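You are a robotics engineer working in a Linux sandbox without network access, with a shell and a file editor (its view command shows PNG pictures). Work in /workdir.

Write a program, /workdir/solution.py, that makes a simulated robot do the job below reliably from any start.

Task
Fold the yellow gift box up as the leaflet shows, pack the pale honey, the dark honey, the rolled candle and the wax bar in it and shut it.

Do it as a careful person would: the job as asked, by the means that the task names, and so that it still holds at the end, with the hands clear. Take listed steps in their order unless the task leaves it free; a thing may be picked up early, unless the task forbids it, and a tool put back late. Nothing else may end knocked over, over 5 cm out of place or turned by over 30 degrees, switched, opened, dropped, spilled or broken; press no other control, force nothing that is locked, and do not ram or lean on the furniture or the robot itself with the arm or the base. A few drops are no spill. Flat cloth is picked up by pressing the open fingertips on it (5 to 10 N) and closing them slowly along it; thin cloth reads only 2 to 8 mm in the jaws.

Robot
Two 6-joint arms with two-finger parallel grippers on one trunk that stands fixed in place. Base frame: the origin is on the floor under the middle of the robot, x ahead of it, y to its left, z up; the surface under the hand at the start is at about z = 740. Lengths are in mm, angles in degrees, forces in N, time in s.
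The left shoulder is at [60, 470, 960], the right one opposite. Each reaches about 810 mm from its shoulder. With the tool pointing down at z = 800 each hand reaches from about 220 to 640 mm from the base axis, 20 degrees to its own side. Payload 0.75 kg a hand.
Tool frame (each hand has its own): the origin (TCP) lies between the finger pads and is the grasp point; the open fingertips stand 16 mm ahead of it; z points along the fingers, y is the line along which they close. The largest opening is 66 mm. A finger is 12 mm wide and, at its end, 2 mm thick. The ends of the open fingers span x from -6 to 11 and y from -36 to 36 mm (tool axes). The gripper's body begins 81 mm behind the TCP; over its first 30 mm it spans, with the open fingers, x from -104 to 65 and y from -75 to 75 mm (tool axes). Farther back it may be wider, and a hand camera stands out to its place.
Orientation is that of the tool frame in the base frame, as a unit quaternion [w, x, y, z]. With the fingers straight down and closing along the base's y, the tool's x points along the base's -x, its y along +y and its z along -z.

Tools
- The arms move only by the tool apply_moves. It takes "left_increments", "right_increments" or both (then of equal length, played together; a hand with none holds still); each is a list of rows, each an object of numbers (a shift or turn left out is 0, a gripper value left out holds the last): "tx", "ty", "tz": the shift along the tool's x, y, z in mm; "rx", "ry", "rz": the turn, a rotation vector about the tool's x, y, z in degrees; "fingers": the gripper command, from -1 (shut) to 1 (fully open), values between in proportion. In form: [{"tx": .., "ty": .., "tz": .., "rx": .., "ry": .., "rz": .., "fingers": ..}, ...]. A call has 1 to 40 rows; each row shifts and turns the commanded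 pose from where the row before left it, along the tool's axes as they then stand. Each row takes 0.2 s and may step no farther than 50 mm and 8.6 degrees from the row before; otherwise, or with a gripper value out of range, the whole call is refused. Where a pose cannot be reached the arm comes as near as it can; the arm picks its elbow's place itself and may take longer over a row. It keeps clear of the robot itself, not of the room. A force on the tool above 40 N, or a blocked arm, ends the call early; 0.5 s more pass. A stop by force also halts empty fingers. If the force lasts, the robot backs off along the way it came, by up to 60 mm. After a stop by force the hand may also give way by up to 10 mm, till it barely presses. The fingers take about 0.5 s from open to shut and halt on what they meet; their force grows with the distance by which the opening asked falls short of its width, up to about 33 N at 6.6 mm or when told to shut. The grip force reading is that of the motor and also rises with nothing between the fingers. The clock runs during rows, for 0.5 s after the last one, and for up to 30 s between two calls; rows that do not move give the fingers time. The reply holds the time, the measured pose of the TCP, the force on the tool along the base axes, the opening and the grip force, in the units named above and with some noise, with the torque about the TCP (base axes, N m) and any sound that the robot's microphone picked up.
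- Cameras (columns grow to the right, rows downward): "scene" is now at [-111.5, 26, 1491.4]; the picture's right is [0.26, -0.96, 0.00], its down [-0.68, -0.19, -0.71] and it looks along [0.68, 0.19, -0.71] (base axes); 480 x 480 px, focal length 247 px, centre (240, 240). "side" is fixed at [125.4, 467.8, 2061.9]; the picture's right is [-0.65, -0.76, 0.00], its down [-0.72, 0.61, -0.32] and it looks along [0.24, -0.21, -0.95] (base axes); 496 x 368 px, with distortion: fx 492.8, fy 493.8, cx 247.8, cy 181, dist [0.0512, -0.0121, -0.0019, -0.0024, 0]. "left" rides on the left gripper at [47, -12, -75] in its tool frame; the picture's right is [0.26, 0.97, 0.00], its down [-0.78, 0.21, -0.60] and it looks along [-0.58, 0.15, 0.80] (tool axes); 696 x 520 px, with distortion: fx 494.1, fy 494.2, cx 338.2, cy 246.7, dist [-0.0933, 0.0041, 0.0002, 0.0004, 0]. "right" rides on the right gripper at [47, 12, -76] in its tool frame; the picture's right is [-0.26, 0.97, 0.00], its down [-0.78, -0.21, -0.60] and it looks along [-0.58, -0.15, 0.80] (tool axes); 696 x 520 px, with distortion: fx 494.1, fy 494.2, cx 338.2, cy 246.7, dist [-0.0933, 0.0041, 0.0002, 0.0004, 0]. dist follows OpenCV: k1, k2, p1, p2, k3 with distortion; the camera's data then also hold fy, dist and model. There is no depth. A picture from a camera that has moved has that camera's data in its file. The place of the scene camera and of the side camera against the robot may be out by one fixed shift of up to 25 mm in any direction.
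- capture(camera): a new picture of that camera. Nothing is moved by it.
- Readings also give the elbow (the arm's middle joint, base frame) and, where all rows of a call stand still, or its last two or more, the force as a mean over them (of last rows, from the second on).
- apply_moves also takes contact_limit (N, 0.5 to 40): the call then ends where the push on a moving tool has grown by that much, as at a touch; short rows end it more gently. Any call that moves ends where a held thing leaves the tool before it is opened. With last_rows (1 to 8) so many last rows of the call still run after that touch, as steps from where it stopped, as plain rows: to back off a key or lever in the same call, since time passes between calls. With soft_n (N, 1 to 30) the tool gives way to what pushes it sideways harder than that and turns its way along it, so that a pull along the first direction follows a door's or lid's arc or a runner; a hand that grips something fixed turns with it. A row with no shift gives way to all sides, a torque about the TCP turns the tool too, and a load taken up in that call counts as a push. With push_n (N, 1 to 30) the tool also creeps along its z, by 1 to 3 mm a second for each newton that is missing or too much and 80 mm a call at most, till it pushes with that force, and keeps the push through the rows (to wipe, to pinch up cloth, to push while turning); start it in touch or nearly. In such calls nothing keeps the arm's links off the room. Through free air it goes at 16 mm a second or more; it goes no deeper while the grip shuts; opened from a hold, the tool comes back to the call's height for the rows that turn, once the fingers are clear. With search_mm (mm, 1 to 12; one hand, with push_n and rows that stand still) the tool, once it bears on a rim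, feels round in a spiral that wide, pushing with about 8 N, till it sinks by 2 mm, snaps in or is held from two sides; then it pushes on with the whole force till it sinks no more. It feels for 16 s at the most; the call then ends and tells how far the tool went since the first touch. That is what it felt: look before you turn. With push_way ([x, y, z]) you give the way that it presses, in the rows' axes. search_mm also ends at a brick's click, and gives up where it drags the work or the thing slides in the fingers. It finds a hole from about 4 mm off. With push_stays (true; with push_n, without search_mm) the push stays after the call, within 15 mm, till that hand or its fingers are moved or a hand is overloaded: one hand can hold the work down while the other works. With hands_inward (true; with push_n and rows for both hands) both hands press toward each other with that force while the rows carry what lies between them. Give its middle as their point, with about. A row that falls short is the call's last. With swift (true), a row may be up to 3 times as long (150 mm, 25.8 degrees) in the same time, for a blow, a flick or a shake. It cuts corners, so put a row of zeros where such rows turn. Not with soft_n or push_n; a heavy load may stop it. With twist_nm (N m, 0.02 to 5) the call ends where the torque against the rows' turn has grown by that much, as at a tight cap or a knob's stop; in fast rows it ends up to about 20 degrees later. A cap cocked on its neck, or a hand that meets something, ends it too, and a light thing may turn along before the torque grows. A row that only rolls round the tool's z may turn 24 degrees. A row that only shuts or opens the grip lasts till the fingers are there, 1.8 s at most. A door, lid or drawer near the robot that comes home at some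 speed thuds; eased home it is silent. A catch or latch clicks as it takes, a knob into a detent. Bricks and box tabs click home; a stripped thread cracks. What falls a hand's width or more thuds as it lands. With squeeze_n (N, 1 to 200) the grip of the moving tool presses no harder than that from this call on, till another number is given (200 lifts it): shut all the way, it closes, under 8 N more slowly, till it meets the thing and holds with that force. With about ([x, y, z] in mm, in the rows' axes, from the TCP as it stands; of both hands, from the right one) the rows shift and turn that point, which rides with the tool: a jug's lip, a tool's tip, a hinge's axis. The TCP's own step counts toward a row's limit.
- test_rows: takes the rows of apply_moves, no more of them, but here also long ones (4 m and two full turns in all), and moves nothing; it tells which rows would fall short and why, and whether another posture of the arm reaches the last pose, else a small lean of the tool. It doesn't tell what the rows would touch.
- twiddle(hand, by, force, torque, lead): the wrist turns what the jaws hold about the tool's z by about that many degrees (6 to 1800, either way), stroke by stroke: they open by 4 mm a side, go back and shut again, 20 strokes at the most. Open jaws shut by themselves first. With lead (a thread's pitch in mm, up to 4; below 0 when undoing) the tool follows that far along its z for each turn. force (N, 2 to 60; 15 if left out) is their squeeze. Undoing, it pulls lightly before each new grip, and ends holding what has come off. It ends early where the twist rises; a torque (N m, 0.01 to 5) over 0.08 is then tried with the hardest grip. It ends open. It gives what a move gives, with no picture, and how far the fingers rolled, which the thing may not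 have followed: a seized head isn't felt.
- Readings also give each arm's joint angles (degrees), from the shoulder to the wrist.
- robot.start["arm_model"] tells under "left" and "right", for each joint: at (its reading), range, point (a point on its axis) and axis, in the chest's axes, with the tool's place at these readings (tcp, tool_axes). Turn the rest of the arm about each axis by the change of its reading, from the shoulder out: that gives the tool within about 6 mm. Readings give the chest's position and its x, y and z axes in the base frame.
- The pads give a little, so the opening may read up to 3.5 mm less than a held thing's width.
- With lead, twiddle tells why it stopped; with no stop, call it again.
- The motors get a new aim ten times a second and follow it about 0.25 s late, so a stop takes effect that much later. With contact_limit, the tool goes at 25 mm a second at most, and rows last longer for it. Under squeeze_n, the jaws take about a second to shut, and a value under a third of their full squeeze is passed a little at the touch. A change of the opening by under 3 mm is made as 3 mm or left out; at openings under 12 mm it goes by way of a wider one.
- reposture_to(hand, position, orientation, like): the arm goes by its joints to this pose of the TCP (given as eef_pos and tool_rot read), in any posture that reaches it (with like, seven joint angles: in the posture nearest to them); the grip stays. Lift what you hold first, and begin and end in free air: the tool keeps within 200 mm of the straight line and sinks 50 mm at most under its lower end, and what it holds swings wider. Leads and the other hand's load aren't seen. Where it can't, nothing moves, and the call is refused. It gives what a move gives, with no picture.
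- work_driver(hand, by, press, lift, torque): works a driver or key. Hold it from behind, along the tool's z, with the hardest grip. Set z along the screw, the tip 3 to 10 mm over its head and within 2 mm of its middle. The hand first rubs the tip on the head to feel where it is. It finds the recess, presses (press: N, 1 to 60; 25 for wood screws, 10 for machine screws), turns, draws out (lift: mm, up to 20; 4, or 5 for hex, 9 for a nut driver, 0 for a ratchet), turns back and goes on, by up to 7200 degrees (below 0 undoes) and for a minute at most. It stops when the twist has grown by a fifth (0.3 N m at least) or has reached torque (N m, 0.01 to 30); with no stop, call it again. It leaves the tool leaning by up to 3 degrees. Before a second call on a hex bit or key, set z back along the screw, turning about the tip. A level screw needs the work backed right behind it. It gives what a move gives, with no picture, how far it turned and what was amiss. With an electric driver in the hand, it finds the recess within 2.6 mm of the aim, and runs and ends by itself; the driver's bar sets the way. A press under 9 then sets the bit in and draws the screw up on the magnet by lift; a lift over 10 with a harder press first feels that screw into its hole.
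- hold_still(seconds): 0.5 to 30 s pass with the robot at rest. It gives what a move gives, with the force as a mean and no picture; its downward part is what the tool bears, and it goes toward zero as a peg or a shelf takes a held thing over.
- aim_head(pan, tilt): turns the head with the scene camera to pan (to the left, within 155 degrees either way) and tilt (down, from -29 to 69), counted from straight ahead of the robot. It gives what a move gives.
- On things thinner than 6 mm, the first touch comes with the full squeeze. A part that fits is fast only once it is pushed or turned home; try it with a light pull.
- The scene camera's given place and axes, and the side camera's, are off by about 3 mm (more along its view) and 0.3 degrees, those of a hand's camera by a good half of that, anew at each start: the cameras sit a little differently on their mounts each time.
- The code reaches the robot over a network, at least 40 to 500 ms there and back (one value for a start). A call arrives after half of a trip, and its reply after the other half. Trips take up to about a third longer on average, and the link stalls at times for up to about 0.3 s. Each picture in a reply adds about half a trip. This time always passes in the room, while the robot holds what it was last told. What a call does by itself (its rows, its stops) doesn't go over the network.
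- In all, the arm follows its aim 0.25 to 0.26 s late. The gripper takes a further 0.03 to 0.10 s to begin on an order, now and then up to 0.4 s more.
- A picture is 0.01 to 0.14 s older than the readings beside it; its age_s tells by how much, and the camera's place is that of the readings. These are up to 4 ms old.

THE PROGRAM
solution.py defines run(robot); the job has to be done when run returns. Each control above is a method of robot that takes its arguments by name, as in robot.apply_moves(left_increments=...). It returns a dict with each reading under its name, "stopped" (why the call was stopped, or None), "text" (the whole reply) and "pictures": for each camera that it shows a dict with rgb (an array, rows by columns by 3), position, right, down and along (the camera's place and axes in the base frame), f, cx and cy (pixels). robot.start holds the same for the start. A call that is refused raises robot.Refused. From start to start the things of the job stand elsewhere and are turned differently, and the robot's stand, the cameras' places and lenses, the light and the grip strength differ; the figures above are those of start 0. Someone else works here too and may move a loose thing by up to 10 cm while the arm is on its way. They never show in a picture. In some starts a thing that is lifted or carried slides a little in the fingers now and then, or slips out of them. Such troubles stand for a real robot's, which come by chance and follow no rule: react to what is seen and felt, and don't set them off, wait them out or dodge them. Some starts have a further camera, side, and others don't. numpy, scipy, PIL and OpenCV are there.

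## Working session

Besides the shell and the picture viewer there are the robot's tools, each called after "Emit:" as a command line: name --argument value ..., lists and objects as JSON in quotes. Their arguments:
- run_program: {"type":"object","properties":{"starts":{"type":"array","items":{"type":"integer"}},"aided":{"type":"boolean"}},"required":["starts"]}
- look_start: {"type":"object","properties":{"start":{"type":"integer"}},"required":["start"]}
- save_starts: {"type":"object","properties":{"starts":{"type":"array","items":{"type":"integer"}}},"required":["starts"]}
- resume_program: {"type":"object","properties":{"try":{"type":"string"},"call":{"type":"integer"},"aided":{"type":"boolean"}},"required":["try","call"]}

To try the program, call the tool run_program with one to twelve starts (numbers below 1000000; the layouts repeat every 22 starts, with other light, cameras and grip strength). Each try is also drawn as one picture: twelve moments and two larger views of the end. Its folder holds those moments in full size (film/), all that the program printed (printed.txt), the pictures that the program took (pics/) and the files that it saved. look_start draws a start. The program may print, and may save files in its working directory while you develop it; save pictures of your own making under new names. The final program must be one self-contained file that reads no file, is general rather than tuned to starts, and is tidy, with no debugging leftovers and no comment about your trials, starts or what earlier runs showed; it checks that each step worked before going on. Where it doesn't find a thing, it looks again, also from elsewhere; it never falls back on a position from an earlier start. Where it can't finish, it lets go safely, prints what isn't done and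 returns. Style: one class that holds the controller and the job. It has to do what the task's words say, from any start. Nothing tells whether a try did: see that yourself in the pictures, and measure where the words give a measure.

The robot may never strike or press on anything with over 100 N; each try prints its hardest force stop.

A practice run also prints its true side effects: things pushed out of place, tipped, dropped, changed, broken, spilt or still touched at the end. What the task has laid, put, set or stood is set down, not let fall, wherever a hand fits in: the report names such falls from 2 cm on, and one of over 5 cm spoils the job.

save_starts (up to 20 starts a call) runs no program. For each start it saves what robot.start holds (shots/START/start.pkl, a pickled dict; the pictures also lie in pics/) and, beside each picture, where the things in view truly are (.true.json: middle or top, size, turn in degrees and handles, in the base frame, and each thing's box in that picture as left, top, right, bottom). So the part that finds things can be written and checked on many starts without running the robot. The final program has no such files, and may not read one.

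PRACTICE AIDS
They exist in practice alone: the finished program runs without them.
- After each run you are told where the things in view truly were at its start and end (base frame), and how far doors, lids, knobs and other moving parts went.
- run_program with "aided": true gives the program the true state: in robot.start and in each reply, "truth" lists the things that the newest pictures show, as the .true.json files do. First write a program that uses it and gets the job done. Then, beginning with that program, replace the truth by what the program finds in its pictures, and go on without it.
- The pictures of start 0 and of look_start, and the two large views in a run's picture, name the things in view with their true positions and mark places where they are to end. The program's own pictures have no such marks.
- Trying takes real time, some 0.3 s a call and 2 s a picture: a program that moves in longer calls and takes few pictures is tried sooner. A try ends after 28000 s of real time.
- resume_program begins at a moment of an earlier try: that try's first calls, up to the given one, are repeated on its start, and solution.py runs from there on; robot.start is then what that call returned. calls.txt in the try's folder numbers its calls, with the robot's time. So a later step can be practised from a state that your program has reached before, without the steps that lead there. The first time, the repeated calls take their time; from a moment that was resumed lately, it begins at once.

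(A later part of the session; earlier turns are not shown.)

View /workdir/v/a.png

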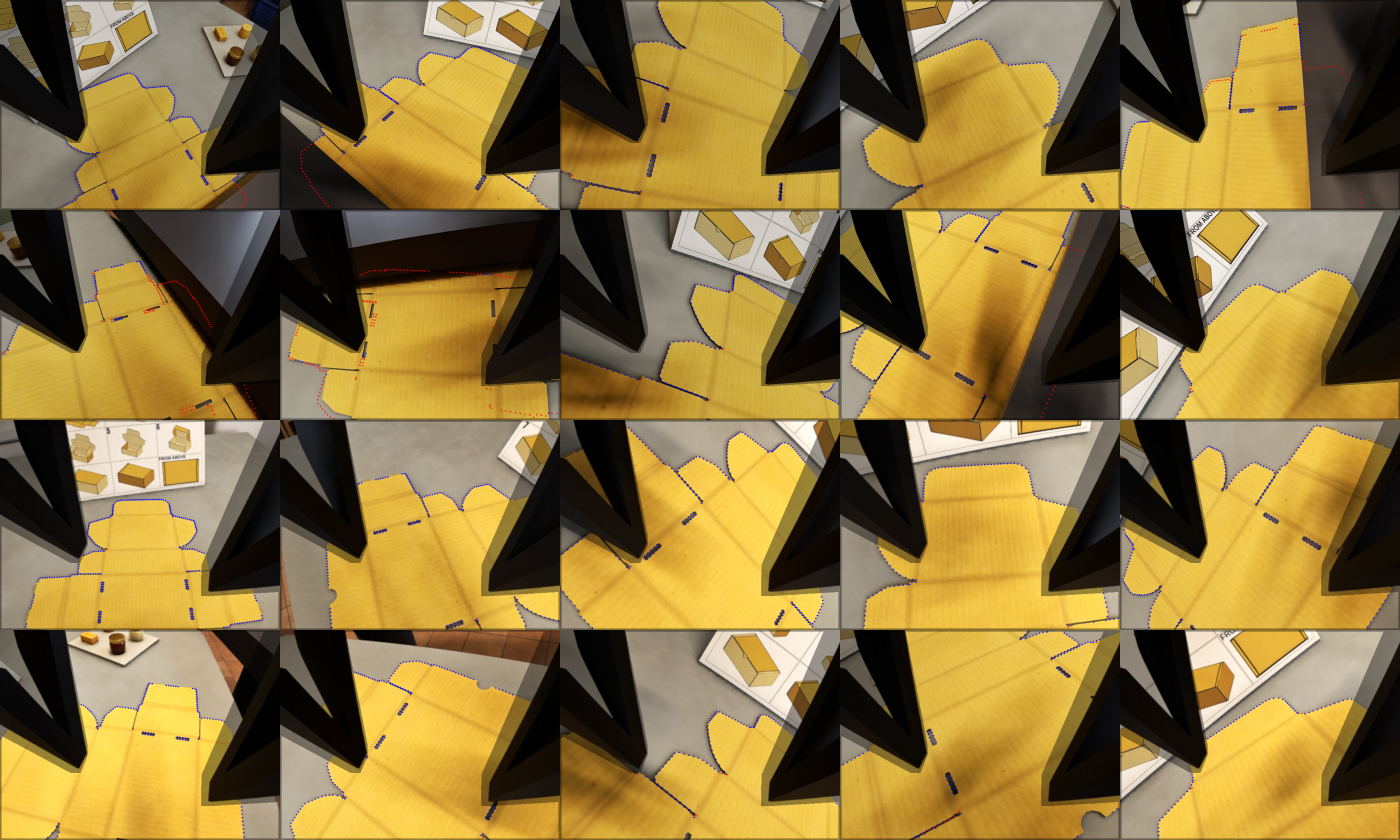

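View /workdir/v/b.png

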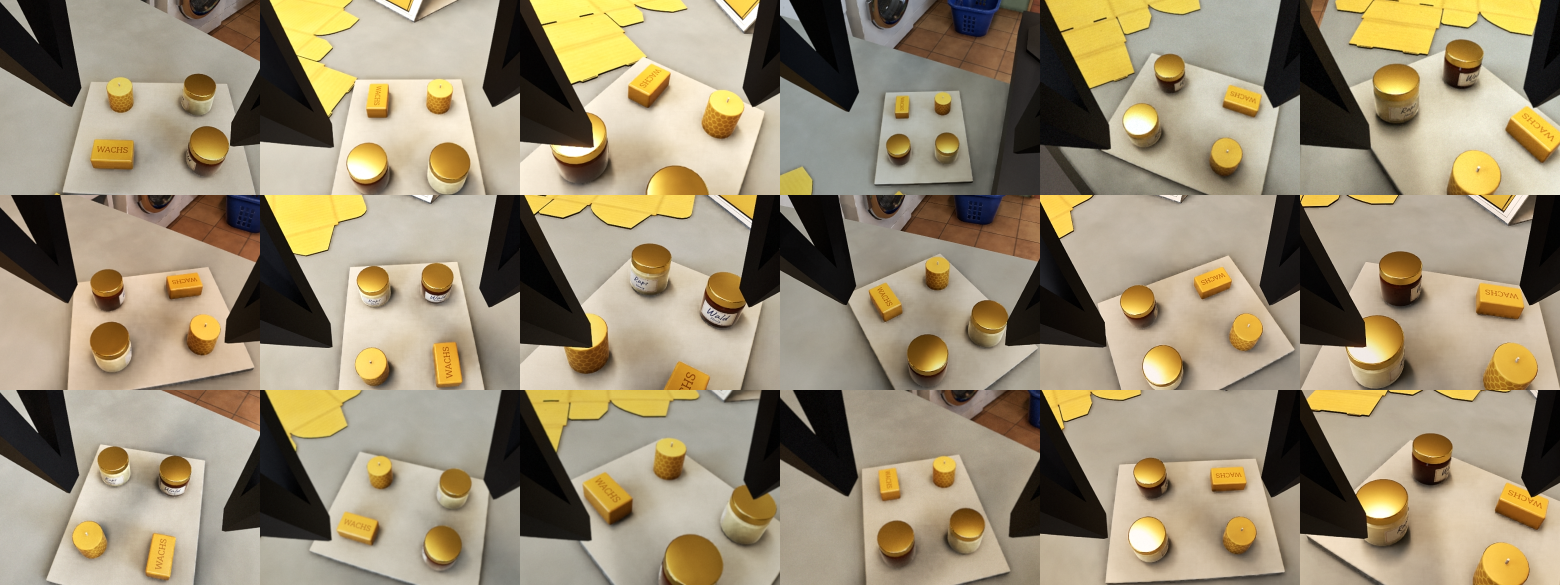

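```bash
cd /workdir && ls && wc -l src/*.py man.py lib3.py dev.py && cat src/1_geometry.py
```

```text
data
dry.py
full.txt
job.txt
keep
lay.py
ld.py
lib0.py
lib1.py
lib2.py
lib3.py
man.py
man_old.py
mk
mk.sh
ov.py
p2.sh
pics
plot.py
poses.pkl
pr.sh
runs
seg.py
shots
show.py
solution.py
src
start0
t1.py
t10.py
t11.py
t12.py
t13.py
t14.py
t15.py
t16.py
t17.py
t18.py
t2.py
t3.py
t4.py
t5.py
t6.py
t7.py
t8.py
t9.py
tb.py
u1.py
u2.py
u3.py
u4.py
v
  296 src/1_geometry.py
  169 src/2_grips.py
  232 src/3_vision.py
   71 src/4_room.py
  276 src/5_motion.py
   42 src/dev.py
   14 src/truth.py
  193 man.py
  232 lib3.py
 1525 totalwc: dev.py: No such file or directory
```

```bash
cd /workdir && cat src/2_grips.py src/3_vision.py
```

```text
# ---------------------------------------------------------------- the hand's ways round the box, in the box frame

WALL = {1: "back", -1: "front"}
EAR = {1: "back ear", -1: "front ear"}
UPRIGHT = 89.3
EARS_IN = {"front": 85, "back": 72, **{(ear, side): 80 for ear in EAR.values() for side in (1, -1)}}
TRAY = {crease: UPRIGHT for crease in CREASES if "lid" not in PANELS[crease].moved_by}
# Width and height; how high and how far past its middle it is gripped; the hand's lean; its place in the box.
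GOODS = {"pale honey": SimpleNamespace(width=40, height=39, grip=(3, 0, 20), lean=36, slot=(25, -40)),
         "dark honey": SimpleNamespace(width=40, height=39, grip=(3, 0, 20), lean=36, slot=(25, 11)),
         "rolled candle": SimpleNamespace(width=32, height=34, grip=(4, 0, 17), lean=25, slot=(-9, -15)),
         "wax bar": SimpleNamespace(width=26, height=20, grip=(0, 0, 6), lean=27, slot=(3, 48))}


def steering_grip():
    """Both fingertips on the flat left back ear, 57 mm apart."""
    return hand_pose((88, 116.5, CARD), jaws=(-44, 39, 0))


def carrying_grip(angle):
    return folded("front", {"front": angle}) @ hand_pose((-76.5, 0, CARD / 2), X, Z)


def prying_pose(end, height, lean, width):
    """One fingertip is on the flat wall beside its left ear, and the hand leans about that fingertip."""
    return turn(X, lean, (0, 79.5, height)) @ hand_pose((85 * end, 81.5 + width / 2, height))


def wall_pose(end, wall, ear):
    """Holds the left ear of a wall."""
    pose = hand_pose((98 * end, 122, CARD / 2), (-cos(52) * end, -sin(52), 0), end * Z)
    return folded((EAR[end], 1), {WALL[end]: wall, (EAR[end], 1): ear}) @ pose


def wall_path(end, start, stop):
    """Swings a wall by its ear, which is bent so that the hand stays above the table."""
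    keys = np.array([(0, 48, 0), (20, 42, 0), (40, 33, 0), (60, 22, 0), (80, 8, -1), (100, -5, -2), (120, -15, -2), (154, -24, -2)])
    walls = np.linspace(start, stop, int(abs(stop - start) / 20) + 2)
    ears, drops = (np.interp(walls, keys[:, 0], keys[:, column]) for column in (1, 2))
    return [shift(z=drop) @ wall_pose(end, wall, ear) for wall, ear, drop in zip(walls, ears, drops)]


def ear_pose(end, side, outward, away, roll, width):
    """One fingertip pins the flat side wall while the other sweeps the ear in; the hand leans outward and away."""
    gap, beyond = (44, 38.5) if end > 0 else (42, 41)
    up = unit((-end * sin(away) / cos(away), side * sin(outward) / cos(outward), 1))
    jaws = np.array([end * cos(roll), -side * sin(roll), 0])
    jaws = unit(jaws - Z * (jaws @ up) / up[2])
    pose = hand_pose((end * (56.5 - gap), side * (90 + beyond), CARD) + jaws * width / 2, -up, side * jaws)
    return shift(z=5.2 * abs(pose[2, 0]) + 2 * max(jaws[2], 0)) @ pose


def ear_stages(end, count):
    if end > 0:
        return between([(46, -3, 5, 66), (46, 0, 12, 27), (42, 22, 36, 24), (26, 28, 54, 32), (8, 27, 60, 66)], count)
    return between([(36, -2, 4, 66), (36, 2, 12, 27), (33, 16, 30, 26), (22, 22, 50, 28), (2, 18, 60, 66)], count)


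def rocking_grip(side, angle):
    return folded("front", {"front": angle}) @ hand_pose((-76.5, -20 * side, CARD / 2), (cos(25), side * sin(25), 0), -side * Z)


def rocked(side, roll):
    """The box rolled over the crease of a side wall that lies on the table."""
    return turn(-Y, np.interp(roll, (40, 90), (0, 22)), (-58.2, 0, 0)) @ turn(-side * X, roll, (0, 93.3 * side, CARD / 2))


def back_ear_grip(side, wall, ear):
    pose = hand_pose((100.5, 121 * side, CARD / 2), (-cos(39), -side * sin(39), 0), -side * Z)
    return folded(("back ear", side), {"back": wall, ("back ear", side): ear}) @ pose


def side_pose(side, y, z, lean, width=0):
    """Puts the outer fingertip (the inner one if width is negative) at y and z, the hand leaning outward."""
    return (shift(-8, side * y, z) @ turn(X, -side * lean)
            @ hand_pose((0, -side * width / 2, 5.2 * sin(22)), (sin(22), 0, -cos(22))))


def side_path(side, outer, top, inner):
    """Holds the inner wall, and with it raises the outer wall and begins to roll over it."""
    path = []
    for outer, top, inner in between([(outer, top, inner), (70, 8, 8), (83, 21, 13), (88, 44, 17)], 4):
        slopes = np.cumsum([outer, top, inner])
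        lengths = np.array([63, 6.9, 45])
        path.append(side_pose(side, 93.3 + lengths @ cos(slopes), CARD / 2 + lengths @ sin(slopes), 90 - slopes[2]))
    return path


def goods_grip(name, foot, heading, lean):
    return shift(*foot) @ turn(Z, heading) @ hand_pose(GOODS[name].grip, (sin(lean), 0, -cos(lean)))


def packing_path(name):
    """Comes in over the right wall and down to the thing's place."""
    pose = goods_grip(name, (*GOODS[name].slot, CARD), 0, GOODS[name].lean)
    return [shift(-20, -170 - pose[1, 3], 75) @ pose, shift(-10, 0, 75) @ pose, shift(z=45) @ pose, pose]


def holding_pose(heading):
    """The shut right hand, lying nearly flat, bears on the right wall."""
    return hand_pose((-5, -79, 68), (cos(heading) * sin(70), sin(heading) * sin(70), -cos(70)), Z)


def wing_pose(side, angle, lid=0):
    pose = hand_pose((195.6, 130 * side, CARD / 2), (-cos(18), -side * sin(18), 0), -side * Z)
    return folded(("wing", side), {"back": UPRIGHT, "lid": lid, ("wing", side): angle}) @ pose


def tuck_pose(angle, slant, lid=0):
    pose = hand_pose((273.2, 0, CARD / 2), (-cos(slant), -sin(slant), 0), Z)
    return folded("tuck", {"back": UPRIGHT, "lid": lid, "tuck": angle}) @ pose


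def closing_path(tuck, count):
    """Poses and widths: one finger on the lid and one on the tuck flap curl the flap in and lead it behind the front wall."""
    keys = [(0, tuck - 12, 5, 30, 0), (0, tuck, 10, 30, 0), (12, 70, 25, 15, 0), (16, 90, 38, 4, 0), (18, 108, 42, 0, 0),
            (35, 108, 42, -1, 4), (55, 108, 42, -1, 9), (66, 108, 42, -1, 12)]
    poses, widths = [], []
    for lid, tuck, behind, gap, ahead in between(keys, count):
        angles = {"back": UPRIGHT, "lid": lid, "tuck": tuck}
        on_lid, on_tuck = apply(folded("lid", angles), (229.2 - behind, 0, -gap)), apply(folded("tuck", angles), (267.2, 0, 0))
        jaws = unit(on_lid - on_tuck)
        widths.append(min(66, norm(on_lid - on_tuck)))
        poses.append(shift(ahead) @ hand_pose(on_tuck + jaws * widths[-1] / 2, np.cross(Y, jaws), jaws))
    return poses, widths


def lid_pose(lid, lean, width):
    """The rear fingertip on the lid."""
    spot = apply(folded("lid", {"back": UPRIGHT, "lid": lid}), (187.2, 0, 0)) + 12 * X
    return shift(*spot) @ turn(Y, -lean) @ hand_pose((-width / 2, 0, 0), jaws=X)


def stage(paths, shapes):
    """What a stage of the job needs of the box's place: paths (one of each group has to be in reach) and free room."""
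    groups = [np.array(group).reshape(-1, *np.shape(group)[-3:]) for group in paths]
    room = np.vstack(shapes + [apply(group[0], HAND_CORNERS).reshape(-1, 3) for group in groups])
    return SimpleNamespace(groups=groups, room=room[np.unique(room // 12, axis=0, return_index=True)[1]])


def either_way(path):
    return [path, [pose @ FLIP for pose in path]]


def stages():
    def prying(end):
        return [prying_pose(end, 70, 0, 66)] + [prying_pose(end, 2, lean, 61) for lean in (0, 15, 30, 47)]

    carrying = either_way([carrying_grip(85)])
    flaps_up = {**EARS_IN, ("outer", 1): 44, ("outer", -1): 44}
    return {
        "back wall": stage([prying(1), [shift(0, 22, 0) @ wall_pose(1, 0, 48)] + wall_path(1, 0, 120)],
                           [box_corners({"back": angle}) for angle in (0, 30, 120)]),
        "front wall": stage([wall_path(1, 90, 154), prying(-1), [shift(0, 22, 0) @ wall_pose(-1, 0, 48)] + wall_path(-1, 0, 154),
                             carrying], [box_corners({"back": back, "front": front}) for back, front in ((147, 0), (80, 25))]),
        "ears": stage([[ear_pose(end, side, *keys) for keys in ear_stages(end, 3)] for end in (1, -1) for side in (1, -1)]
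                      + [carrying], [box_corners(EARS_IN)]),
        "rocking": stage([[rocked(side, roll) @ rocking_grip(side, 90) for roll in range(0, 93, 23)] for side in (1, -1)],
                         [box_corners(EARS_IN)] + [apply(rocked(side, roll), box_corners({**EARS_IN, ("outer", side): roll}))
                                                   for side in (1, -1) for roll in (45, 70, 92)]),
        "sides": stage([side_path(side, 42, 0, 0) + [side_pose(side, 50, 65, lean) for lean in (-40, -20, 0, 15)]
                        + [side_pose(side, 88, 18, lean) for lean in (6, -21)] for side in (1, -1)]
                       + [[back_ear_grip(1, 72, 78), back_ear_grip(1, 92, 90)], carrying], [box_corners(flaps_up)]),
        "packing": stage([packing_path(name) for name in GOODS] + [carrying], [box_corners(TRAY)]),
        "lid": stage([[wing_pose(side, angle) for angle in range(0, 165, 20)] for side in (1, -1)]
                     + [sum((either_way([tuck_pose(angle, slant) for angle in range(0, 101, 10)]) for slant in (0, 25, -25)), []),
                        either_way(closing_path(56, 1)[0] + [lid_pose(89, -8, 66)]), carrying], [box_corners(TRAY)])}


# ---------------------------------------------------------------- seeing the box

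# What the open fingers hide from the left hand's camera, as directions in that camera's frame.
FINGER_SHADOWS = [[(.5, .8), (.31, -.05), (.35, -.14), (1., .18), (1., .8)],
                  [(-.8, .8), (-.32, -.2), (-.32, -.31), (-1., -.3), (-1., .8)]]
JITTER_SPREAD = np.r_[[.7] * 3, [.15] * 3]
LOOSE = {"x": 50, "y": 50, "yaw": 20}


def project(view, points):
    """The pixels at which points of the base frame appear."""
    x, y, z = np.moveaxis(apply(invert(view.camera), points), -1, 0)
    x, y = x / np.maximum(z, 1), y / np.maximum(z, 1)
    k1, k2, p1, p2, k3 = view.distortion
    r = np.minimum(x * x + y * y, 2)
    gain = 1 + k1 * r + k2 * r ** 2 + k3 * r ** 3
    bent = [x * gain + 2 * p1 * x * y + p2 * (r + 2 * x * x), y * gain + p1 * (r + 2 * y * y) + 2 * p2 * x * y]
    return np.clip(np.stack(bent, -1) * view.focal + view.centre, -3000, 3000)


def sample(image, pixels):
    """The image's values between its pixels; 0 outside it."""
    rows = pixels.astype(np.float32).reshape(-1, pixels.shape[-2], 2)
    return cv2.remap(image, rows, None, cv2.INTER_LINEAR).reshape(pixels.shape[:-1] + image.shape[2:])


def camera_pose(picture):
    axes = np.array([picture["right"], picture["down"], picture["along"]]).T
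    return frame(Rotation.from_matrix(axes).as_matrix(), picture["position"])


def make_view(picture, arm=None, q=None):
    """A picture with its camera, how yellow it is, and where it shows card (1), none (-1) or only the robot (0)."""
    rgb = picture["rgb"].astype(np.float32)
    yellow = np.maximum(np.minimum(rgb[..., 0], 1.15 * rgb[..., 1]) - rgb[..., 2], 0)
    view = SimpleNamespace(
        rgb=rgb, yellow=cv2.GaussianBlur(yellow, (0, 0), .8), camera=camera_pose(picture), arm=arm, q=q,
        focal=np.array([picture["f"], picture.get("fy", picture["f"])]), centre=np.array([picture["cx"], picture["cy"]]),
        distortion=np.array(picture.get("dist", [0] * 5), float), jitter=np.zeros(6))
    hidden = np.zeros(yellow.shape, np.uint8)
    if arm is None:
        hidden[rgb.max(2) < 85] = 1
    else:
        for shadow in FINGER_SHADOWS:
            points = 100 * np.c_[np.array(shadow) * (-arm.sign, 1), np.ones(len(shadow))]
            cv2.fillPoly(hidden, [project(view, apply(view.camera, points)).astype(np.int32)], 1)
        hidden = cv2.dilate(hidden, np.ones((25, 25), np.uint8))
        mount_camera(view)
    hidden[:4] = hidden[-4:] = hidden[:, :4] = hidden[:, -4:] = 1
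    view.open = 1 - hidden.astype(np.float32)
    view.tint = yellow / (rgb.max(2) + 30)
    view.card = np.clip((view.tint - .37) / .1, -1, 1) * view.open
    return view


def mount_camera(view):
    errors = view.arm.errors
    mount = view.arm.mount @ nudge(errors[9:12] + view.jitter[:3], errors[12:] + view.jitter[3:])
    view.camera = tip_at(view.arm, view.q) @ invert(TIP) @ mount


def silhouette(view, poses, scale=1):
    corners = [apply(pose, panel.corners) for pose, panel in zip(poses, PANELS.values())]
    pixels = ((project(view, np.vstack(corners)) + .5) / scale - .5) * 8
    mask = np.zeros(np.array(view.card.shape) // scale, np.uint8)
    for outline in np.split(pixels.astype(np.int32), np.cumsum([len(c) for c in corners])[:-1]):
        cv2.fillConvexPoly(mask, outline, 1, shift=3)
    return mask


def climb(score, start, steps, rounds):
    """A pattern search for the nearest peak of a score; the steps are halved from round to round."""
    best, top = np.array(start, float), score(start)
    moves = np.vstack([np.diag(steps), -np.diag(steps)]).astype(float)
    for _ in range(rounds):
        improved = True
        while improved:
            improved = False
            for move in moves:
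                value = score(best + move)
                if value > top:
                    best, top, improved = best + move, value, True
        moves /= 2
    return best, top


def overlay(views, state):
    """The box moved on the table to where it best covers the yellow in the views."""
    shape = panel_poses(dict(state, x=0, y=0, yaw=0))
    small = [cv2.resize(view.card, None, fx=.25, fy=.25, interpolation=cv2.INTER_AREA) for view in views]

    def score(place):
        poses = on_table(place) @ shift(z=-TABLE_Z) @ shape
        return sum((card * silhouette(view, poses, 4)).sum() for view, card in zip(views, small))

    place, _ = climb(score, [state[key] for key in STATE[:3]], (8, 8, 4), 4)
    return {**state, **dict(zip(STATE, place))}


def expected_edges(view, state):
    """The points at which the yellow should end in the view, each with the way in which it ends."""
    poses = panel_poses(state)
    eye = view.camera[:3, 3]
    axes, origins = poses[EDGE_PANEL, :3, :3], poses[EDGE_PANEL, :3, 3]
    middle = np.einsum("nij,nj->ni", axes[..., :2], EDGES[:, 1:3]) + axes[..., 2] * CARD / 2 + origins
    outward = np.einsum("nij,nj->ni", axes[..., :2], EDGES[:, 3:5])
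    facing = axes[..., 2] * np.sign(((eye - middle) * axes[..., 2]).sum(1))[:, None]
    near, far = middle + facing * CARD / 2, middle - facing * CARD / 2
    pixel, far_pixel, along, out = project(view, np.array([near, far, near + np.cross(facing, outward), near + outward]))
    normal = unit((along - pixel) @ [[0, -1], [1, 0]])
    normal *= np.sign(((out - pixel) * normal).sum(1))[:, None]
    band = ((far_pixel - pixel) * normal).sum(1)
    backed = sample(silhouette(view, poses), pixel + normal * (np.maximum(band, 0) + 3.5)[:, None]) > 0
    seen = sample(view.open, pixel) > .9
    for number, (pose, panel) in enumerate(zip(poses, PANELS.values())):
        start, stop = (apply(shift(z=-CARD / 2) @ invert(pose), points) for points in (eye, near))
        behind = np.flatnonzero(seen & (stop[:, 2] * start[2] < 0) & (EDGE_PANEL != number))
        crossing = start + (stop[behind] - start) * (start[2] / (start[2] - stop[behind, 2]))[:, None]
        seen[behind] = (crossing[:, :2] @ panel.outward.T > panel.reach + 2).any(1) | (norm(crossing - stop[behind]) < 3)
    kind = EDGES[:, 5]
    front = seen & (~backed | (kind == 2) | (kind == 1) & (band > 1))
    rear = seen & backed & (kind == 1) & (band > 1.5)
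    return SimpleNamespace(
        panel=np.r_[EDGE_PANEL[front], EDGE_PANEL[rear]], point=np.r_[near[front], far[rear]], poses=poses,
        pixel=np.r_[pixel[front], far_pixel[rear]], normal=np.r_[normal[front], -normal[rear]],
        weight=np.where(np.r_[kind[front], kind[rear]] > 0, 1, .3))


def edge_strength(view, edges, offsets):
    """How sharply (0 to 1) the yellow ends at these distances from each expected edge."""
    spots = edges.pixel[:, None] + edges.normal[:, None] * offsets[:, None]
    along = edges.normal[:, None] @ [[0, -1], [1, 0]]
    inside, outside = (sum(sample(view.yellow, spots + edges.normal[:, None] * step + along * slide)
                           for slide in (-2.5, 0, 2.5)) / 3 for step in (-1.2, 1.2))
    return np.maximum(inside - outside, 0) / 130 * (sample(view.open, spots) > .9)


def edge_score(view, state):
    """Grows with each expected edge that shows, and falls with each that doesn't."""
    edges = expected_edges(view, state)
    if not len(edges.panel):
        return 0
    strength = edge_strength(view, edges, np.arange(-2, 2.1)).max(1)
    return (edges.weight * (np.minimum(strength / .3, 1) - .45)).sum()


def match_edges(view, state, radius):
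    """Notes in the view where each expected edge is really seen, within a radius in pixels."""
    view.edges = edges = expected_edges(view, state)
    edges.local = np.einsum("nji,nj->ni", edges.poses[edges.panel, :3, :3], edges.point - edges.poses[edges.panel, :3, 3])
    edges.found = np.zeros(len(edges.panel), bool)
    if len(edges.panel):
        offsets = np.arange(-radius, radius + .1, .5)
        strength = edge_strength(view, edges, offsets)
        best = (np.sqrt(strength) * (1 - .4 * (offsets / max(radius, 8)) ** 2)).argmax(1)
        edges.found = (strength[np.arange(len(best)), best] > .12) & (abs(offsets[best]) < radius)
        edges.pixel = edges.pixel + edges.normal * offsets[best, None]


def twist(axis, pivot=None):
    """The motion of a degree about an axis through a pivot or, without one, of a millimetre along it."""
    return np.r_[0, 0, 0, axis] if pivot is None else np.radians(np.r_[axis, np.cross(pivot, axis)])


def adjust(views, state, guess, spread, tolerance, jitter=1., calibrate=False):
    """One robust Gauss-Newton step on the matched edges.

    It moves the box's state, held to a guess by its spread, each view's own jitter and, when calibrating, the
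    errors of the arm that took the views.
    """
    arm, poses, count = views[0].arm, panel_poses(state), len(STATE)
    creases = [twist(pose[:3, :3] @ panel.axis, apply(pose, panel.pivot)) for pose, panel in zip(poses, PANELS.values())]
    scale = np.r_[[spread.get(key, 0) for key in STATE], ERROR_SPREAD * calibrate, np.tile(JITTER_SPREAD * jitter, len(views))]
    away = np.concatenate([[state[key] - guess[key] for key in STATE], arm.errors] + [view.jitter for view in views])
    matrix, pull = np.eye(len(scale)), -away * (scale > 0) / np.maximum(scale, 1e-9)
    for number, view in enumerate(views):
        edges, camera = view.edges, view.camera
        points = np.einsum("nij,nj->ni", poses[edges.panel, :3, :3], edges.local) + poses[edges.panel, :3, 3]
        misses = ((project(view, points + np.array([0 * X, X, Y, Z])[:, None]) - edges.pixel) * edges.normal).sum(2)
        edges.miss, slope = misses[0], (misses[1:] - misses[0]).T
        _, pivots, axes = chain(arm, view.q + arm.errors[:6])
        mount = [twist(axis) for axis in camera[:3, :3].T] + [twist(axis, camera[:3, 3]) for axis in camera[:3, :3].T]
        body = [twist(axis, pivot) for axis, pivot in zip(axes, pivots)] + [twist(X), twist(Y), twist(Z)]
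        lever = np.c_[np.cross(points, slope), slope]
        rows = np.zeros((len(points), len(scale)))
        rows[:, :count] = lever @ np.array([twist(X), twist(Y)] + creases).T * MOVED_BY[edges.panel]
        rows[:, count:count + 15] = -lever @ np.array(body + mount).T
        rows[:, count + 15 + 6 * number:count + 21 + 6 * number] = rows[:, count + 9:count + 15]
        rows *= scale
        weight = edges.found * edges.weight / (1 + (edges.miss / tolerance) ** 2) ** 2 / (2 * tolerance ** 2)
        matrix += rows.T @ (rows * weight[:, None])
        pull -= rows.T @ (weight * edges.miss)
    step = np.linalg.solve(matrix, pull) * scale
    arm.errors = arm.errors + step[count:count + 15]
    for view, change in zip(views, step[count + 15:].reshape(-1, 6)):
        view.jitter = view.jitter + change
        mount_camera(view)
    return {key: state[key] + change for key, change in zip(STATE, step)}


def refine(views, state, guess, spread, radii, jitter=1.):
    for radius in radii:
        for view in views:
            match_edges(view, state, radius)
        for _ in range(2):
            state = adjust(views, state, guess, spread, radius / 2, jitter)
    return state


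def fit_box(views, guess, spread, doubts):
    """The box's state in the views. `doubts` gives the range to search for each crease that may have moved far."""
    def score(option):
        return sum(edge_score(view, option) for view in views)

    spread = {**spread, **LOOSE, **dict.fromkeys(doubts, 15)}
    rough = overlay(views, guess)
    starts = [guess] + [dict(rough, x=rough["x"] + x, y=rough["y"] + y) for x, y in lattice((-18, -9, 0, 9), (-8, 0, 8))]
    state = max((refine(views, start, guess, spread, (14, 8, 5), jitter=0) for start in starts), key=score)
    for crease, (low, high) in doubts.items():
        state = max([state] + [{**state, crease: angle} for angle in np.arange(low, high, 2.)], key=score)
        guess = {**guess, crease: state[crease]}
    return refine(views, state, guess, spread, (6, 4, 3))


def support(views, name=None):
    """How many expected edge points of a panel, or of the whole box, were seen in their place, and what share that is."""
    good = np.concatenate([view.edges.found & (abs(view.edges.miss) < 2) for view in views])
    if name is not None:
        good = good[MOVED_BY[np.concatenate([view.edges.panel for view in views]), STATE.index(name)]]
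    return good.sum(), good.sum() / max(len(good), 1)
```

```bash
cd /workdir && cat src/4_room.py src/5_motion.py
```

```text
# ---------------------------------------------------------------- seeing the room

LEAFLET_LEAN, LEAFLET_WIDTH, LEAFLET_DEPTH, LEAFLET_HEIGHT = 36, 420, 193, 265
MAP_X, MAP_Y = np.arange(0, 1000, 5), np.arange(-700, 900, 5)
MAP = lattice(MAP_X, MAP_Y, [TABLE_Z]).reshape(len(MAP_X), len(MAP_Y), 3)


def find_blank(view):
    """The place of the flat blank that fits the view best, and what share of its outline's area agrees."""
    card = np.pad(sample(view.card, project(view, MAP)), 62)
    best = (-1, None)
    for yaw in range(-180, 180, 3):
        shape = np.zeros((125, 125), np.float32)
        for panel in PANELS.values():
            cells = apply(turn(Z, yaw), panel.corners)[:, 1::-1] / 5 + 62
            cv2.fillConvexPoly(shape, cells.round().astype(np.int32), 1)
        agreement = cv2.matchTemplate(card, 2 * shape - cv2.dilate(shape, np.ones((7, 7))), cv2.TM_CCORR) / shape.sum()
        i, j = np.unravel_index(agreement.argmax(), agreement.shape)
        best = max(best, (agreement[i, j], (MAP_X[i], MAP_Y[j], yaw)), key=lambda option: option[0])
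    return best


def leaflet_likeness(views, places, pitch):
    """How well a leaflet, white with three rows of three yellow drawings, fits the views with its foot at each place."""
    across, up = lattice(np.arange(-200, 201, pitch), np.arange(5, 280, pitch)).T
    aside, above = abs(wrap(across * 360 / 135)) * 135 / 360, abs(wrap((up - 49) * 360 / 92)) * 92 / 360
    drawn = np.where(up < 95, (aside / 53) ** 3 + (above / 34) ** 3 < 1, .6 * (np.hypot(aside / 31, above / 36) < 1))
    points = apply(on_table(places), np.c_[up * sin(LEAFLET_LEAN), across, up * cos(LEAFLET_LEAN)])
    total = shown = 0
    for view in views:
        tint, seen = (sample(image, project(view, points)) for image in (view.tint, view.open))
        count = seen.sum(-1, keepdims=True) + 1e-6
        a, b = (seen * (values - (values * seen).sum(-1, keepdims=True) / count) for values in (tint, drawn))
        total = total + count[..., 0] * (a * b).sum(-1) / np.sqrt((a * a + 1e-3 * seen).sum(-1) * (b * b).sum(-1) + 1e-6)
        shown = shown + count[..., 0]
    return total / (shown + .15 * len(drawn))


def find_leaflet(view):
    places = lattice(np.arange(400, 950, 20), np.arange(-300, 700, 20), np.arange(-45, 46, 15))
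    scores = np.concatenate([leaflet_likeness([view], part, 20) for part in np.array_split(places, 20)])
    peaks = [climb(lambda place: leaflet_likeness([view], place, 10), places[index], (8, 8, 4), 3)
             for index in np.argsort(-scores)[:12]]
    return max(peaks, key=lambda peak: peak[1])


def find_table(view, inside):
    """The outline of the part of the table that the view shows round a point on it, as rows (nx, ny, offset)."""
    rgb, card = (sample(image, project(view, MAP)) for image in (view.rgb, view.card))
    grey = (rgb.min(2) > .72 * rgb.max(2)) & (rgb.max(2) > 95)
    top = cv2.morphologyEx((grey | (card > 0)).astype(np.uint8), cv2.MORPH_CLOSE, np.ones((3, 3)))
    top = cv2.morphologyEx(top * (MAP[..., 0] > 230), cv2.MORPH_OPEN, np.ones((7, 7)))
    labels = cv2.connectedComponents(top)[1]
    label = np.bincount(labels[(norm(MAP[..., :2] - inside) < 150) & (top > 0)]).argmax()
    return ConvexHull(MAP[labels == label][:, :2]).equations


def clearance(room, points):
    """How far each point keeps from the leaflet, the goods on their board, the robot's deck and the left arm's foot."""
    height = points[..., 2] - TABLE_Z
    deck = np.maximum(points[..., 0] - 185, np.maximum(height - 93, 40 - height))
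    foot = np.maximum(norm(points[..., :2] - (60, 470)) - 90, 40 - height)
    behind, across, _ = np.moveaxis(apply(invert(on_table(room.leaflet)), points), -1, 0)
    leaflet = np.max([height * sin(LEAFLET_LEAN) - behind * cos(LEAFLET_LEAN), -behind, behind - LEAFLET_DEPTH,
                      abs(across) - LEAFLET_WIDTH / 2, height - LEAFLET_HEIGHT], 0)
    if room.board is None:
        return np.min([deck, foot, leaflet], 0)
    beside = (abs(apply(invert(on_table(room.board)), points)[..., :2]) - (80, 100)).max(-1)
    return np.min([deck, foot, leaflet, np.maximum(beside, 3 * (height - 8)), np.maximum(beside + 18, 2 * (height - room.load))], 0)


class GiftBoxJob:
    """Controls the arms and does the job. Poses and pushes are given in the box frame; trouble raises RuntimeError."""

    def __init__(self, robot):
        self.robot, self.reply = robot, robot.start
        self.left, self.right = self.make_arm("left", -1), self.make_arm("right", 1)
        self.arm = self.left
        self.state = dict.fromkeys(STATE, 0.)
        self.spread = dict.fromkeys(CREASES, 0.)
        self.room = SimpleNamespace(leaflet=None, table=None, board=None, load=47)
        self.goods = {}
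        self.clicked = False

    # ------------------------------------------------------------ moving an arm

    def make_arm(self, name, sign):
        model = self.reply["arm_model"][name]
        tcp = self.read_tcp(name)
        arm = SimpleNamespace(
            name=name, sign=sign, limits=np.array(model["range"])[MOVING_JOINTS],
            shoulder=np.add(self.reply["chest position"], model["point"][1]), errors=np.zeros(len(ERROR_SPREAD)),
            mount=invert(tcp) @ camera_pose(self.reply["pictures"][name]), command=tcp, in_step=False, fingers=1.,
            bias=np.zeros(6), heading=np.zeros(6), views=[])
        arm.q = self.read_joints(arm)
        return arm

    def read_tcp(self, name):
        return frame(Rotation.from_quat(np.roll(self.reply[name + "_tool_rot"], -1)).as_matrix(), self.reply[name + "_eef_pos"])

    def read_joints(self, arm):
        return nearest_joints(arm, self.read_tcp(arm.name), np.array(self.reply[arm.name + "_joint angles"])[MOVING_JOINTS])

    @contextmanager
    def using(self, arm):
        self.arm, before = arm, self.arm
        try:
            yield
        finally:
            self.arm = before

    @property
    def place(self):
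        return np.array([self.state[key] for key in STATE[:3]])

    @property
    def box(self):
        return on_table(self.place)

    @property
    def width(self):
        return self.reply[self.arm.name + "_gripper_width"]

    @property
    def load(self):
        return self.reply[self.arm.name + "_force"][2]

    def reached(self):
        return invert(self.box) @ tip_at(self.arm, self.read_joints(self.arm))

    def aimed(self):
        return invert(self.box) @ tip_at(self.arm, self.arm.q)

    def call(self, control, **arguments):
        """Runs a control with the present arm. After a stop the arm's command is no longer known exactly."""
        arm = self.arm
        try:
            self.reply = getattr(self.robot, control)(**arguments)
        except self.robot.Refused as refusal:
            raise RuntimeError(f"{control} was refused: {refusal}") from refusal
        self.clicked |= "click" in self.reply["text"]
        if self.reply["stopped"] or "out of reach" in self.reply["text"]:
            arm.q, arm.command, arm.in_step = self.read_joints(arm), self.read_tcp(arm.name), False
            arm.bias = arm.bias - self.lead(arm.q)
            raise RuntimeError(self.reply["stopped"] or "a pose was out of reach")

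    def lead(self, q, push=None):
        """How far the joints have to be commanded beyond q to overcome weight and friction, and to push."""
        arm = self.arm
        torques = weight_torques(arm, q)
        extra = (FRICTION + LOAD_FRICTION * abs(torques)) * arm.heading + arm.bias
        if push is not None:
            levers = self.levers(q)
            give = levers * .0573 / STIFFNESS[:, None]
            extra = extra + give @ (self.box[:3, :3] @ push - np.linalg.solve(levers.T @ give, levers.T @ extra))
        return extra - SAG * torques

    def levers(self, q):
        """How far the fingertips move for a degree of each joint."""
        tcp, points, axes = chain(self.arm, q)
        return np.radians(np.cross(axes, (tcp @ TIP)[:3, 3] - points))

    def play(self, postures, width=None, push=None, late=False, **options):
        """One row for each posture. Widths are spread over the rows; `late` holds the quick fingers back by a row."""
        arm = self.arm
        fingers = np.full(len(postures), arm.fingers)
        if width is not None:
            widths = np.interp(np.linspace(0, 1, len(postures) + 1)[1:], np.linspace(0, 1, np.size(width)), np.ravel(width))
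            fingers = np.clip(widths / 33 - 1, -1, 1)
        if late:
            postures, fingers = [*postures, postures[-1]], np.r_[arm.fingers, fingers]
        rows = []
        previous = self.read_joints(arm) if push is None else arm.q
        for q, opening in zip(postures, fingers):
            arm.heading = np.clip(arm.heading + (q - previous) / (.06 if push is None else .4), -1, 1)
            start, goal = arm.command, chain(arm, q + self.lead(q, push))[0]
            offset, rotation = difference(start, goal)
            for part in np.linspace(0, 1, int(max(norm(offset) / 49, norm(rotation) / 8.5)) + 2)[1:]:
                command = blend(start, goal, part)
                values = np.hstack([*difference(arm.command, command), opening]).tolist()
                rows.append(dict(zip(("tx", "ty", "tz", "rx", "ry", "rz", "fingers"), values)))
                arm.command = command
            arm.q, arm.fingers, previous = q, opening, q
        for first in range(0, len(rows), 40):
            self.call("apply_moves", **{arm.name + "_increments": rows[first:first + 40]}, **options)

    def postures(self, poses, step=25, angle=5.5, q=None):
        """Postures along straight lines through the poses."""
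        q = self.arm.q if q is None else q
        start, found = tip_at(self.arm, q), []
        for goal in self.box @ np.reshape(poses, (-1, 4, 4)):
            offset, rotation = difference(start, goal)
            count = max(1, int(np.ceil(max(norm(offset) / step, norm(rotation) / angle) - 1e-3)))
            for part in np.linspace(0, 1, count + 1)[1:]:
                target = posture_for(self.arm, blend(start, goal, part), q)
                found.extend(np.linspace(q, target, int(abs(target - q).max() / (1.6 * angle)) + 2)[1:])
                q = target
            start = goal
        return found

    def go(self, poses, width=None, step=25, angle=5.5, **options):
        self.play(self.postures(poses, step, angle), width, **options)

    def settle(self):
        """Takes out what friction has left between the hand and its aim, in free air."""
        arm = self.arm
        for _ in range(2):
            if norm((self.reached() - self.aimed())[:3, 3]) > 1.2:
                miss = arm.q - self.read_joints(arm)
                arm.bias = arm.bias + .8 * miss * (miss * arm.heading > 0)
                self.play([arm.q])
        arm.bias = arm.bias / 2

    def press(self, force):
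        self.arm.heading[1:3] = np.clip(-force * .0573 * self.levers(self.arm.q)[1:3, 2], -1, 1)
        self.play([self.arm.q] * 2, push=-force * Z)

    def grip(self, width, squeeze=200):
        self.arm.fingers = float(np.clip(width / 33 - 1, -1, 1))
        self.call("apply_moves", **{self.arm.name + "_increments": [{"fingers": self.arm.fingers}]}, squeeze_n=squeeze)

    def pinch(self):
        self.grip(0)
        if not 1 < self.width < 5:
            raise RuntimeError(f"the fingers hold {self.width} mm instead of the card")

    def wait(self, seconds):
        self.call("hold_still", seconds=seconds)

    def reposture(self, q):
        """Goes by the joints; this alone can bend the wrist the other way, and it brings the command back in step."""
        arm = self.arm
        target = q - SAG * weight_torques(arm, q)
        tcp = chain(arm, target)[0]
        self.call("reposture_to", hand=arm.name, position=tcp[:3, 3].tolist(), like=np.insert(target, 2, 0).tolist(),
                  orientation=np.roll(Rotation.from_matrix(tcp[:3, :3]).as_quat(), 1).tolist())
        arm.q, arm.command, arm.in_step, arm.bias, arm.heading = q, tcp, True, np.zeros(6), np.zeros(6)

    def column(self, q, height):
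        """Postures straight up from q until all of the hand is above a height, the wrist kept within its range."""
        pose = tip_at(self.arm, q)
        rise = max(0, TABLE_Z + height - apply(pose, HAND_CORNERS)[:, 2].min())
        found = []
        for z in np.linspace(0, rise, int(np.ceil(rise / 36)) + 1):
            q = posture_for(self.arm, shift(z=z) @ pose, q)
            found.append(np.r_[q[:4], np.clip(q[4], -97, 116) if z else q[4], q[5]])
        return found

    def arc(self, start, goal):
        """Postures evenly between two, as few as the rows allow."""
        poses = [chain(self.arm, q)[0] for q in np.linspace(start, goal, 9)]
        size = max(max(norm(offset) / 42, norm(rotation) / 7.5) for offset, rotation in map(difference, poses, poses[1:]))
        return list(np.linspace(start, goal, int(max(8 * size, abs(goal - start).max() / 12)) + 2)[1:])

    def travel(self, q, width=None, height=None):
        """Up, over the box and down to a posture."""
        arm = self.arm
        height = max(90, box_corners(self.state)[:, 2].max() + 22) if height is None else height
        by_joints = q[4] * arm.q[4] < 0 or not arm.in_step
        for extra in range(45 * by_joints, 106, 15):
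            up, down = self.column(arm.q, height + extra), self.column(q, height + extra)[::-1]
            over = self.arc(up[-1], down[0])
            if min(apply(tip_at(arm, p), HAND_CORNERS)[:, 2].min() for p in over) > TABLE_Z + height - 8:
                break
        held = 33 * (arm.fingers + 1)
        width = held if width is None else width
        if by_joints:
            self.play(up)
            self.reposture(down[0])
            up = over = []
        if len(down) > 1:
            down.insert(-1, .3 * down[-2] + .7 * down[-1])
        self.play(up[1:] + over + down, [held] * max(len(up), 1) + [width] * len(over + down))

    def choose(self, *paths):
        """The number of the path that leaves the joints most leeway, and the posture in which to begin it."""
        options = [(*leeway(self.arm, self.box @ np.array(path), bend), number)
                   for number, path in enumerate(paths) for bend in (1, -1)]
        spare, q, number = max(options, key=lambda option: option[0] - .01 * abs(option[1][3]))
        if spare < 1:
            raise RuntimeError("the arm can't reach the work")
        return number, q

    def approach(self, path, width, lead_in=()):
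        """Travels to a path's beginning, by way of some poses before it."""
        self.travel(self.choose([*lead_in, *path])[1], width)
        if lead_in:
            self.go([*lead_in[1:], path[0]])
        self.settle()

    def park(self):
        arm = self.arm
        spot = arm.shoulder * (1, 1, 0) + (300, 40, TABLE_Z + 300)
        self.travel(posture_for(arm, hand_pose(spot), RESTING), 66)

    # ------------------------------------------------------------ looking

    def capture(self, camera):
        self.reply = {**self.reply, **self.robot.capture(camera=camera)}
        return self.reply["pictures"][camera]

    def snapshot(self):
        return make_view(self.capture(self.arm.name), self.arm, self.read_joints(self.arm))

    def photograph(self, target, distance, swivel=0, tilt=0, lean=0):
        """A hand camera's view of a point of the base frame, from the side of the shoulder swivelled by an angle."""
        arm = self.arm
        bearing = turn(Z, atan2(*(target - arm.shoulder)[1::-1]))
        camera = invert(TIP) @ arm.mount
        floor = TABLE_Z + max(75, box_corners(self.state)[:, 2].max() + 22)
        for more, back in lattice((0, -10, 10, -20, 20, 30, 40), range(0, 200, 20)):
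            pose = bearing @ turn(X, tilt) @ turn(Y, -lean - more) @ turn(Z, swivel + 15 * arm.sign) @ hand_pose(0 * X)
            pose[:3, 3] = target - apply(pose @ camera, unit((0, -.2, 1)) * (distance + back))
            (spare, q), corners = leeway(arm, pose[None], 1), apply(pose, HAND_CORNERS)
            if spare > 5 and corners[:, 2].min() > floor and clearance(self.room, corners).min() > 25:
                self.travel(q, 66)
                return self.snapshot()
        raise RuntimeError("the arm can't bring its camera to the work")

    def calibrate(self, shots):
        """Learns how far the arm's readings are off, from views of the flat blank in different postures."""
        arm = self.arm
        spread = LOOSE if arm is self.left else {}
        for x, y, *viewpoint in shots:
            view = self.photograph(apply(self.box, (x, y, 0)), *viewpoint)
            rough = overlay([view], self.state)
            seen = refine([view], rough, rough, LOOSE, (24, 14, 8, 5, 3, 3), jitter=20)
            count, share = support([view])
            if count > 80 and share > .8:
                view.jitter = np.zeros(6)
                mount_camera(view)
                arm.views.append(view)
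                for tolerance in (60, 20, 6, 2, 1, 1):
                    self.state = adjust(arm.views, self.state, self.state, spread, tolerance, .5, calibrate=True)

    def survey(self):
        """Finds the blank, the leaflet, the table and the goods, and calibrates both arms."""
        scene = make_view(self.reply["pictures"]["scene"])
        share, place = find_blank(scene)
        self.state.update(zip(STATE, place))
        self.room.leaflet = find_leaflet(scene)[0]
        self.room.table = find_table(scene, place[:2])
        with self.using(self.right):
            self.park()
        self.calibrate([(60, 0, 430), (20, 0, 300, 75), (0, 30, 240, 40, -30), (130, 0, 250, 0, 0, -15), (0, -30, 240, -40, 30),
                        (20, 0, 300, -75), (40, 0, 260, -140, 0, 20)])
```

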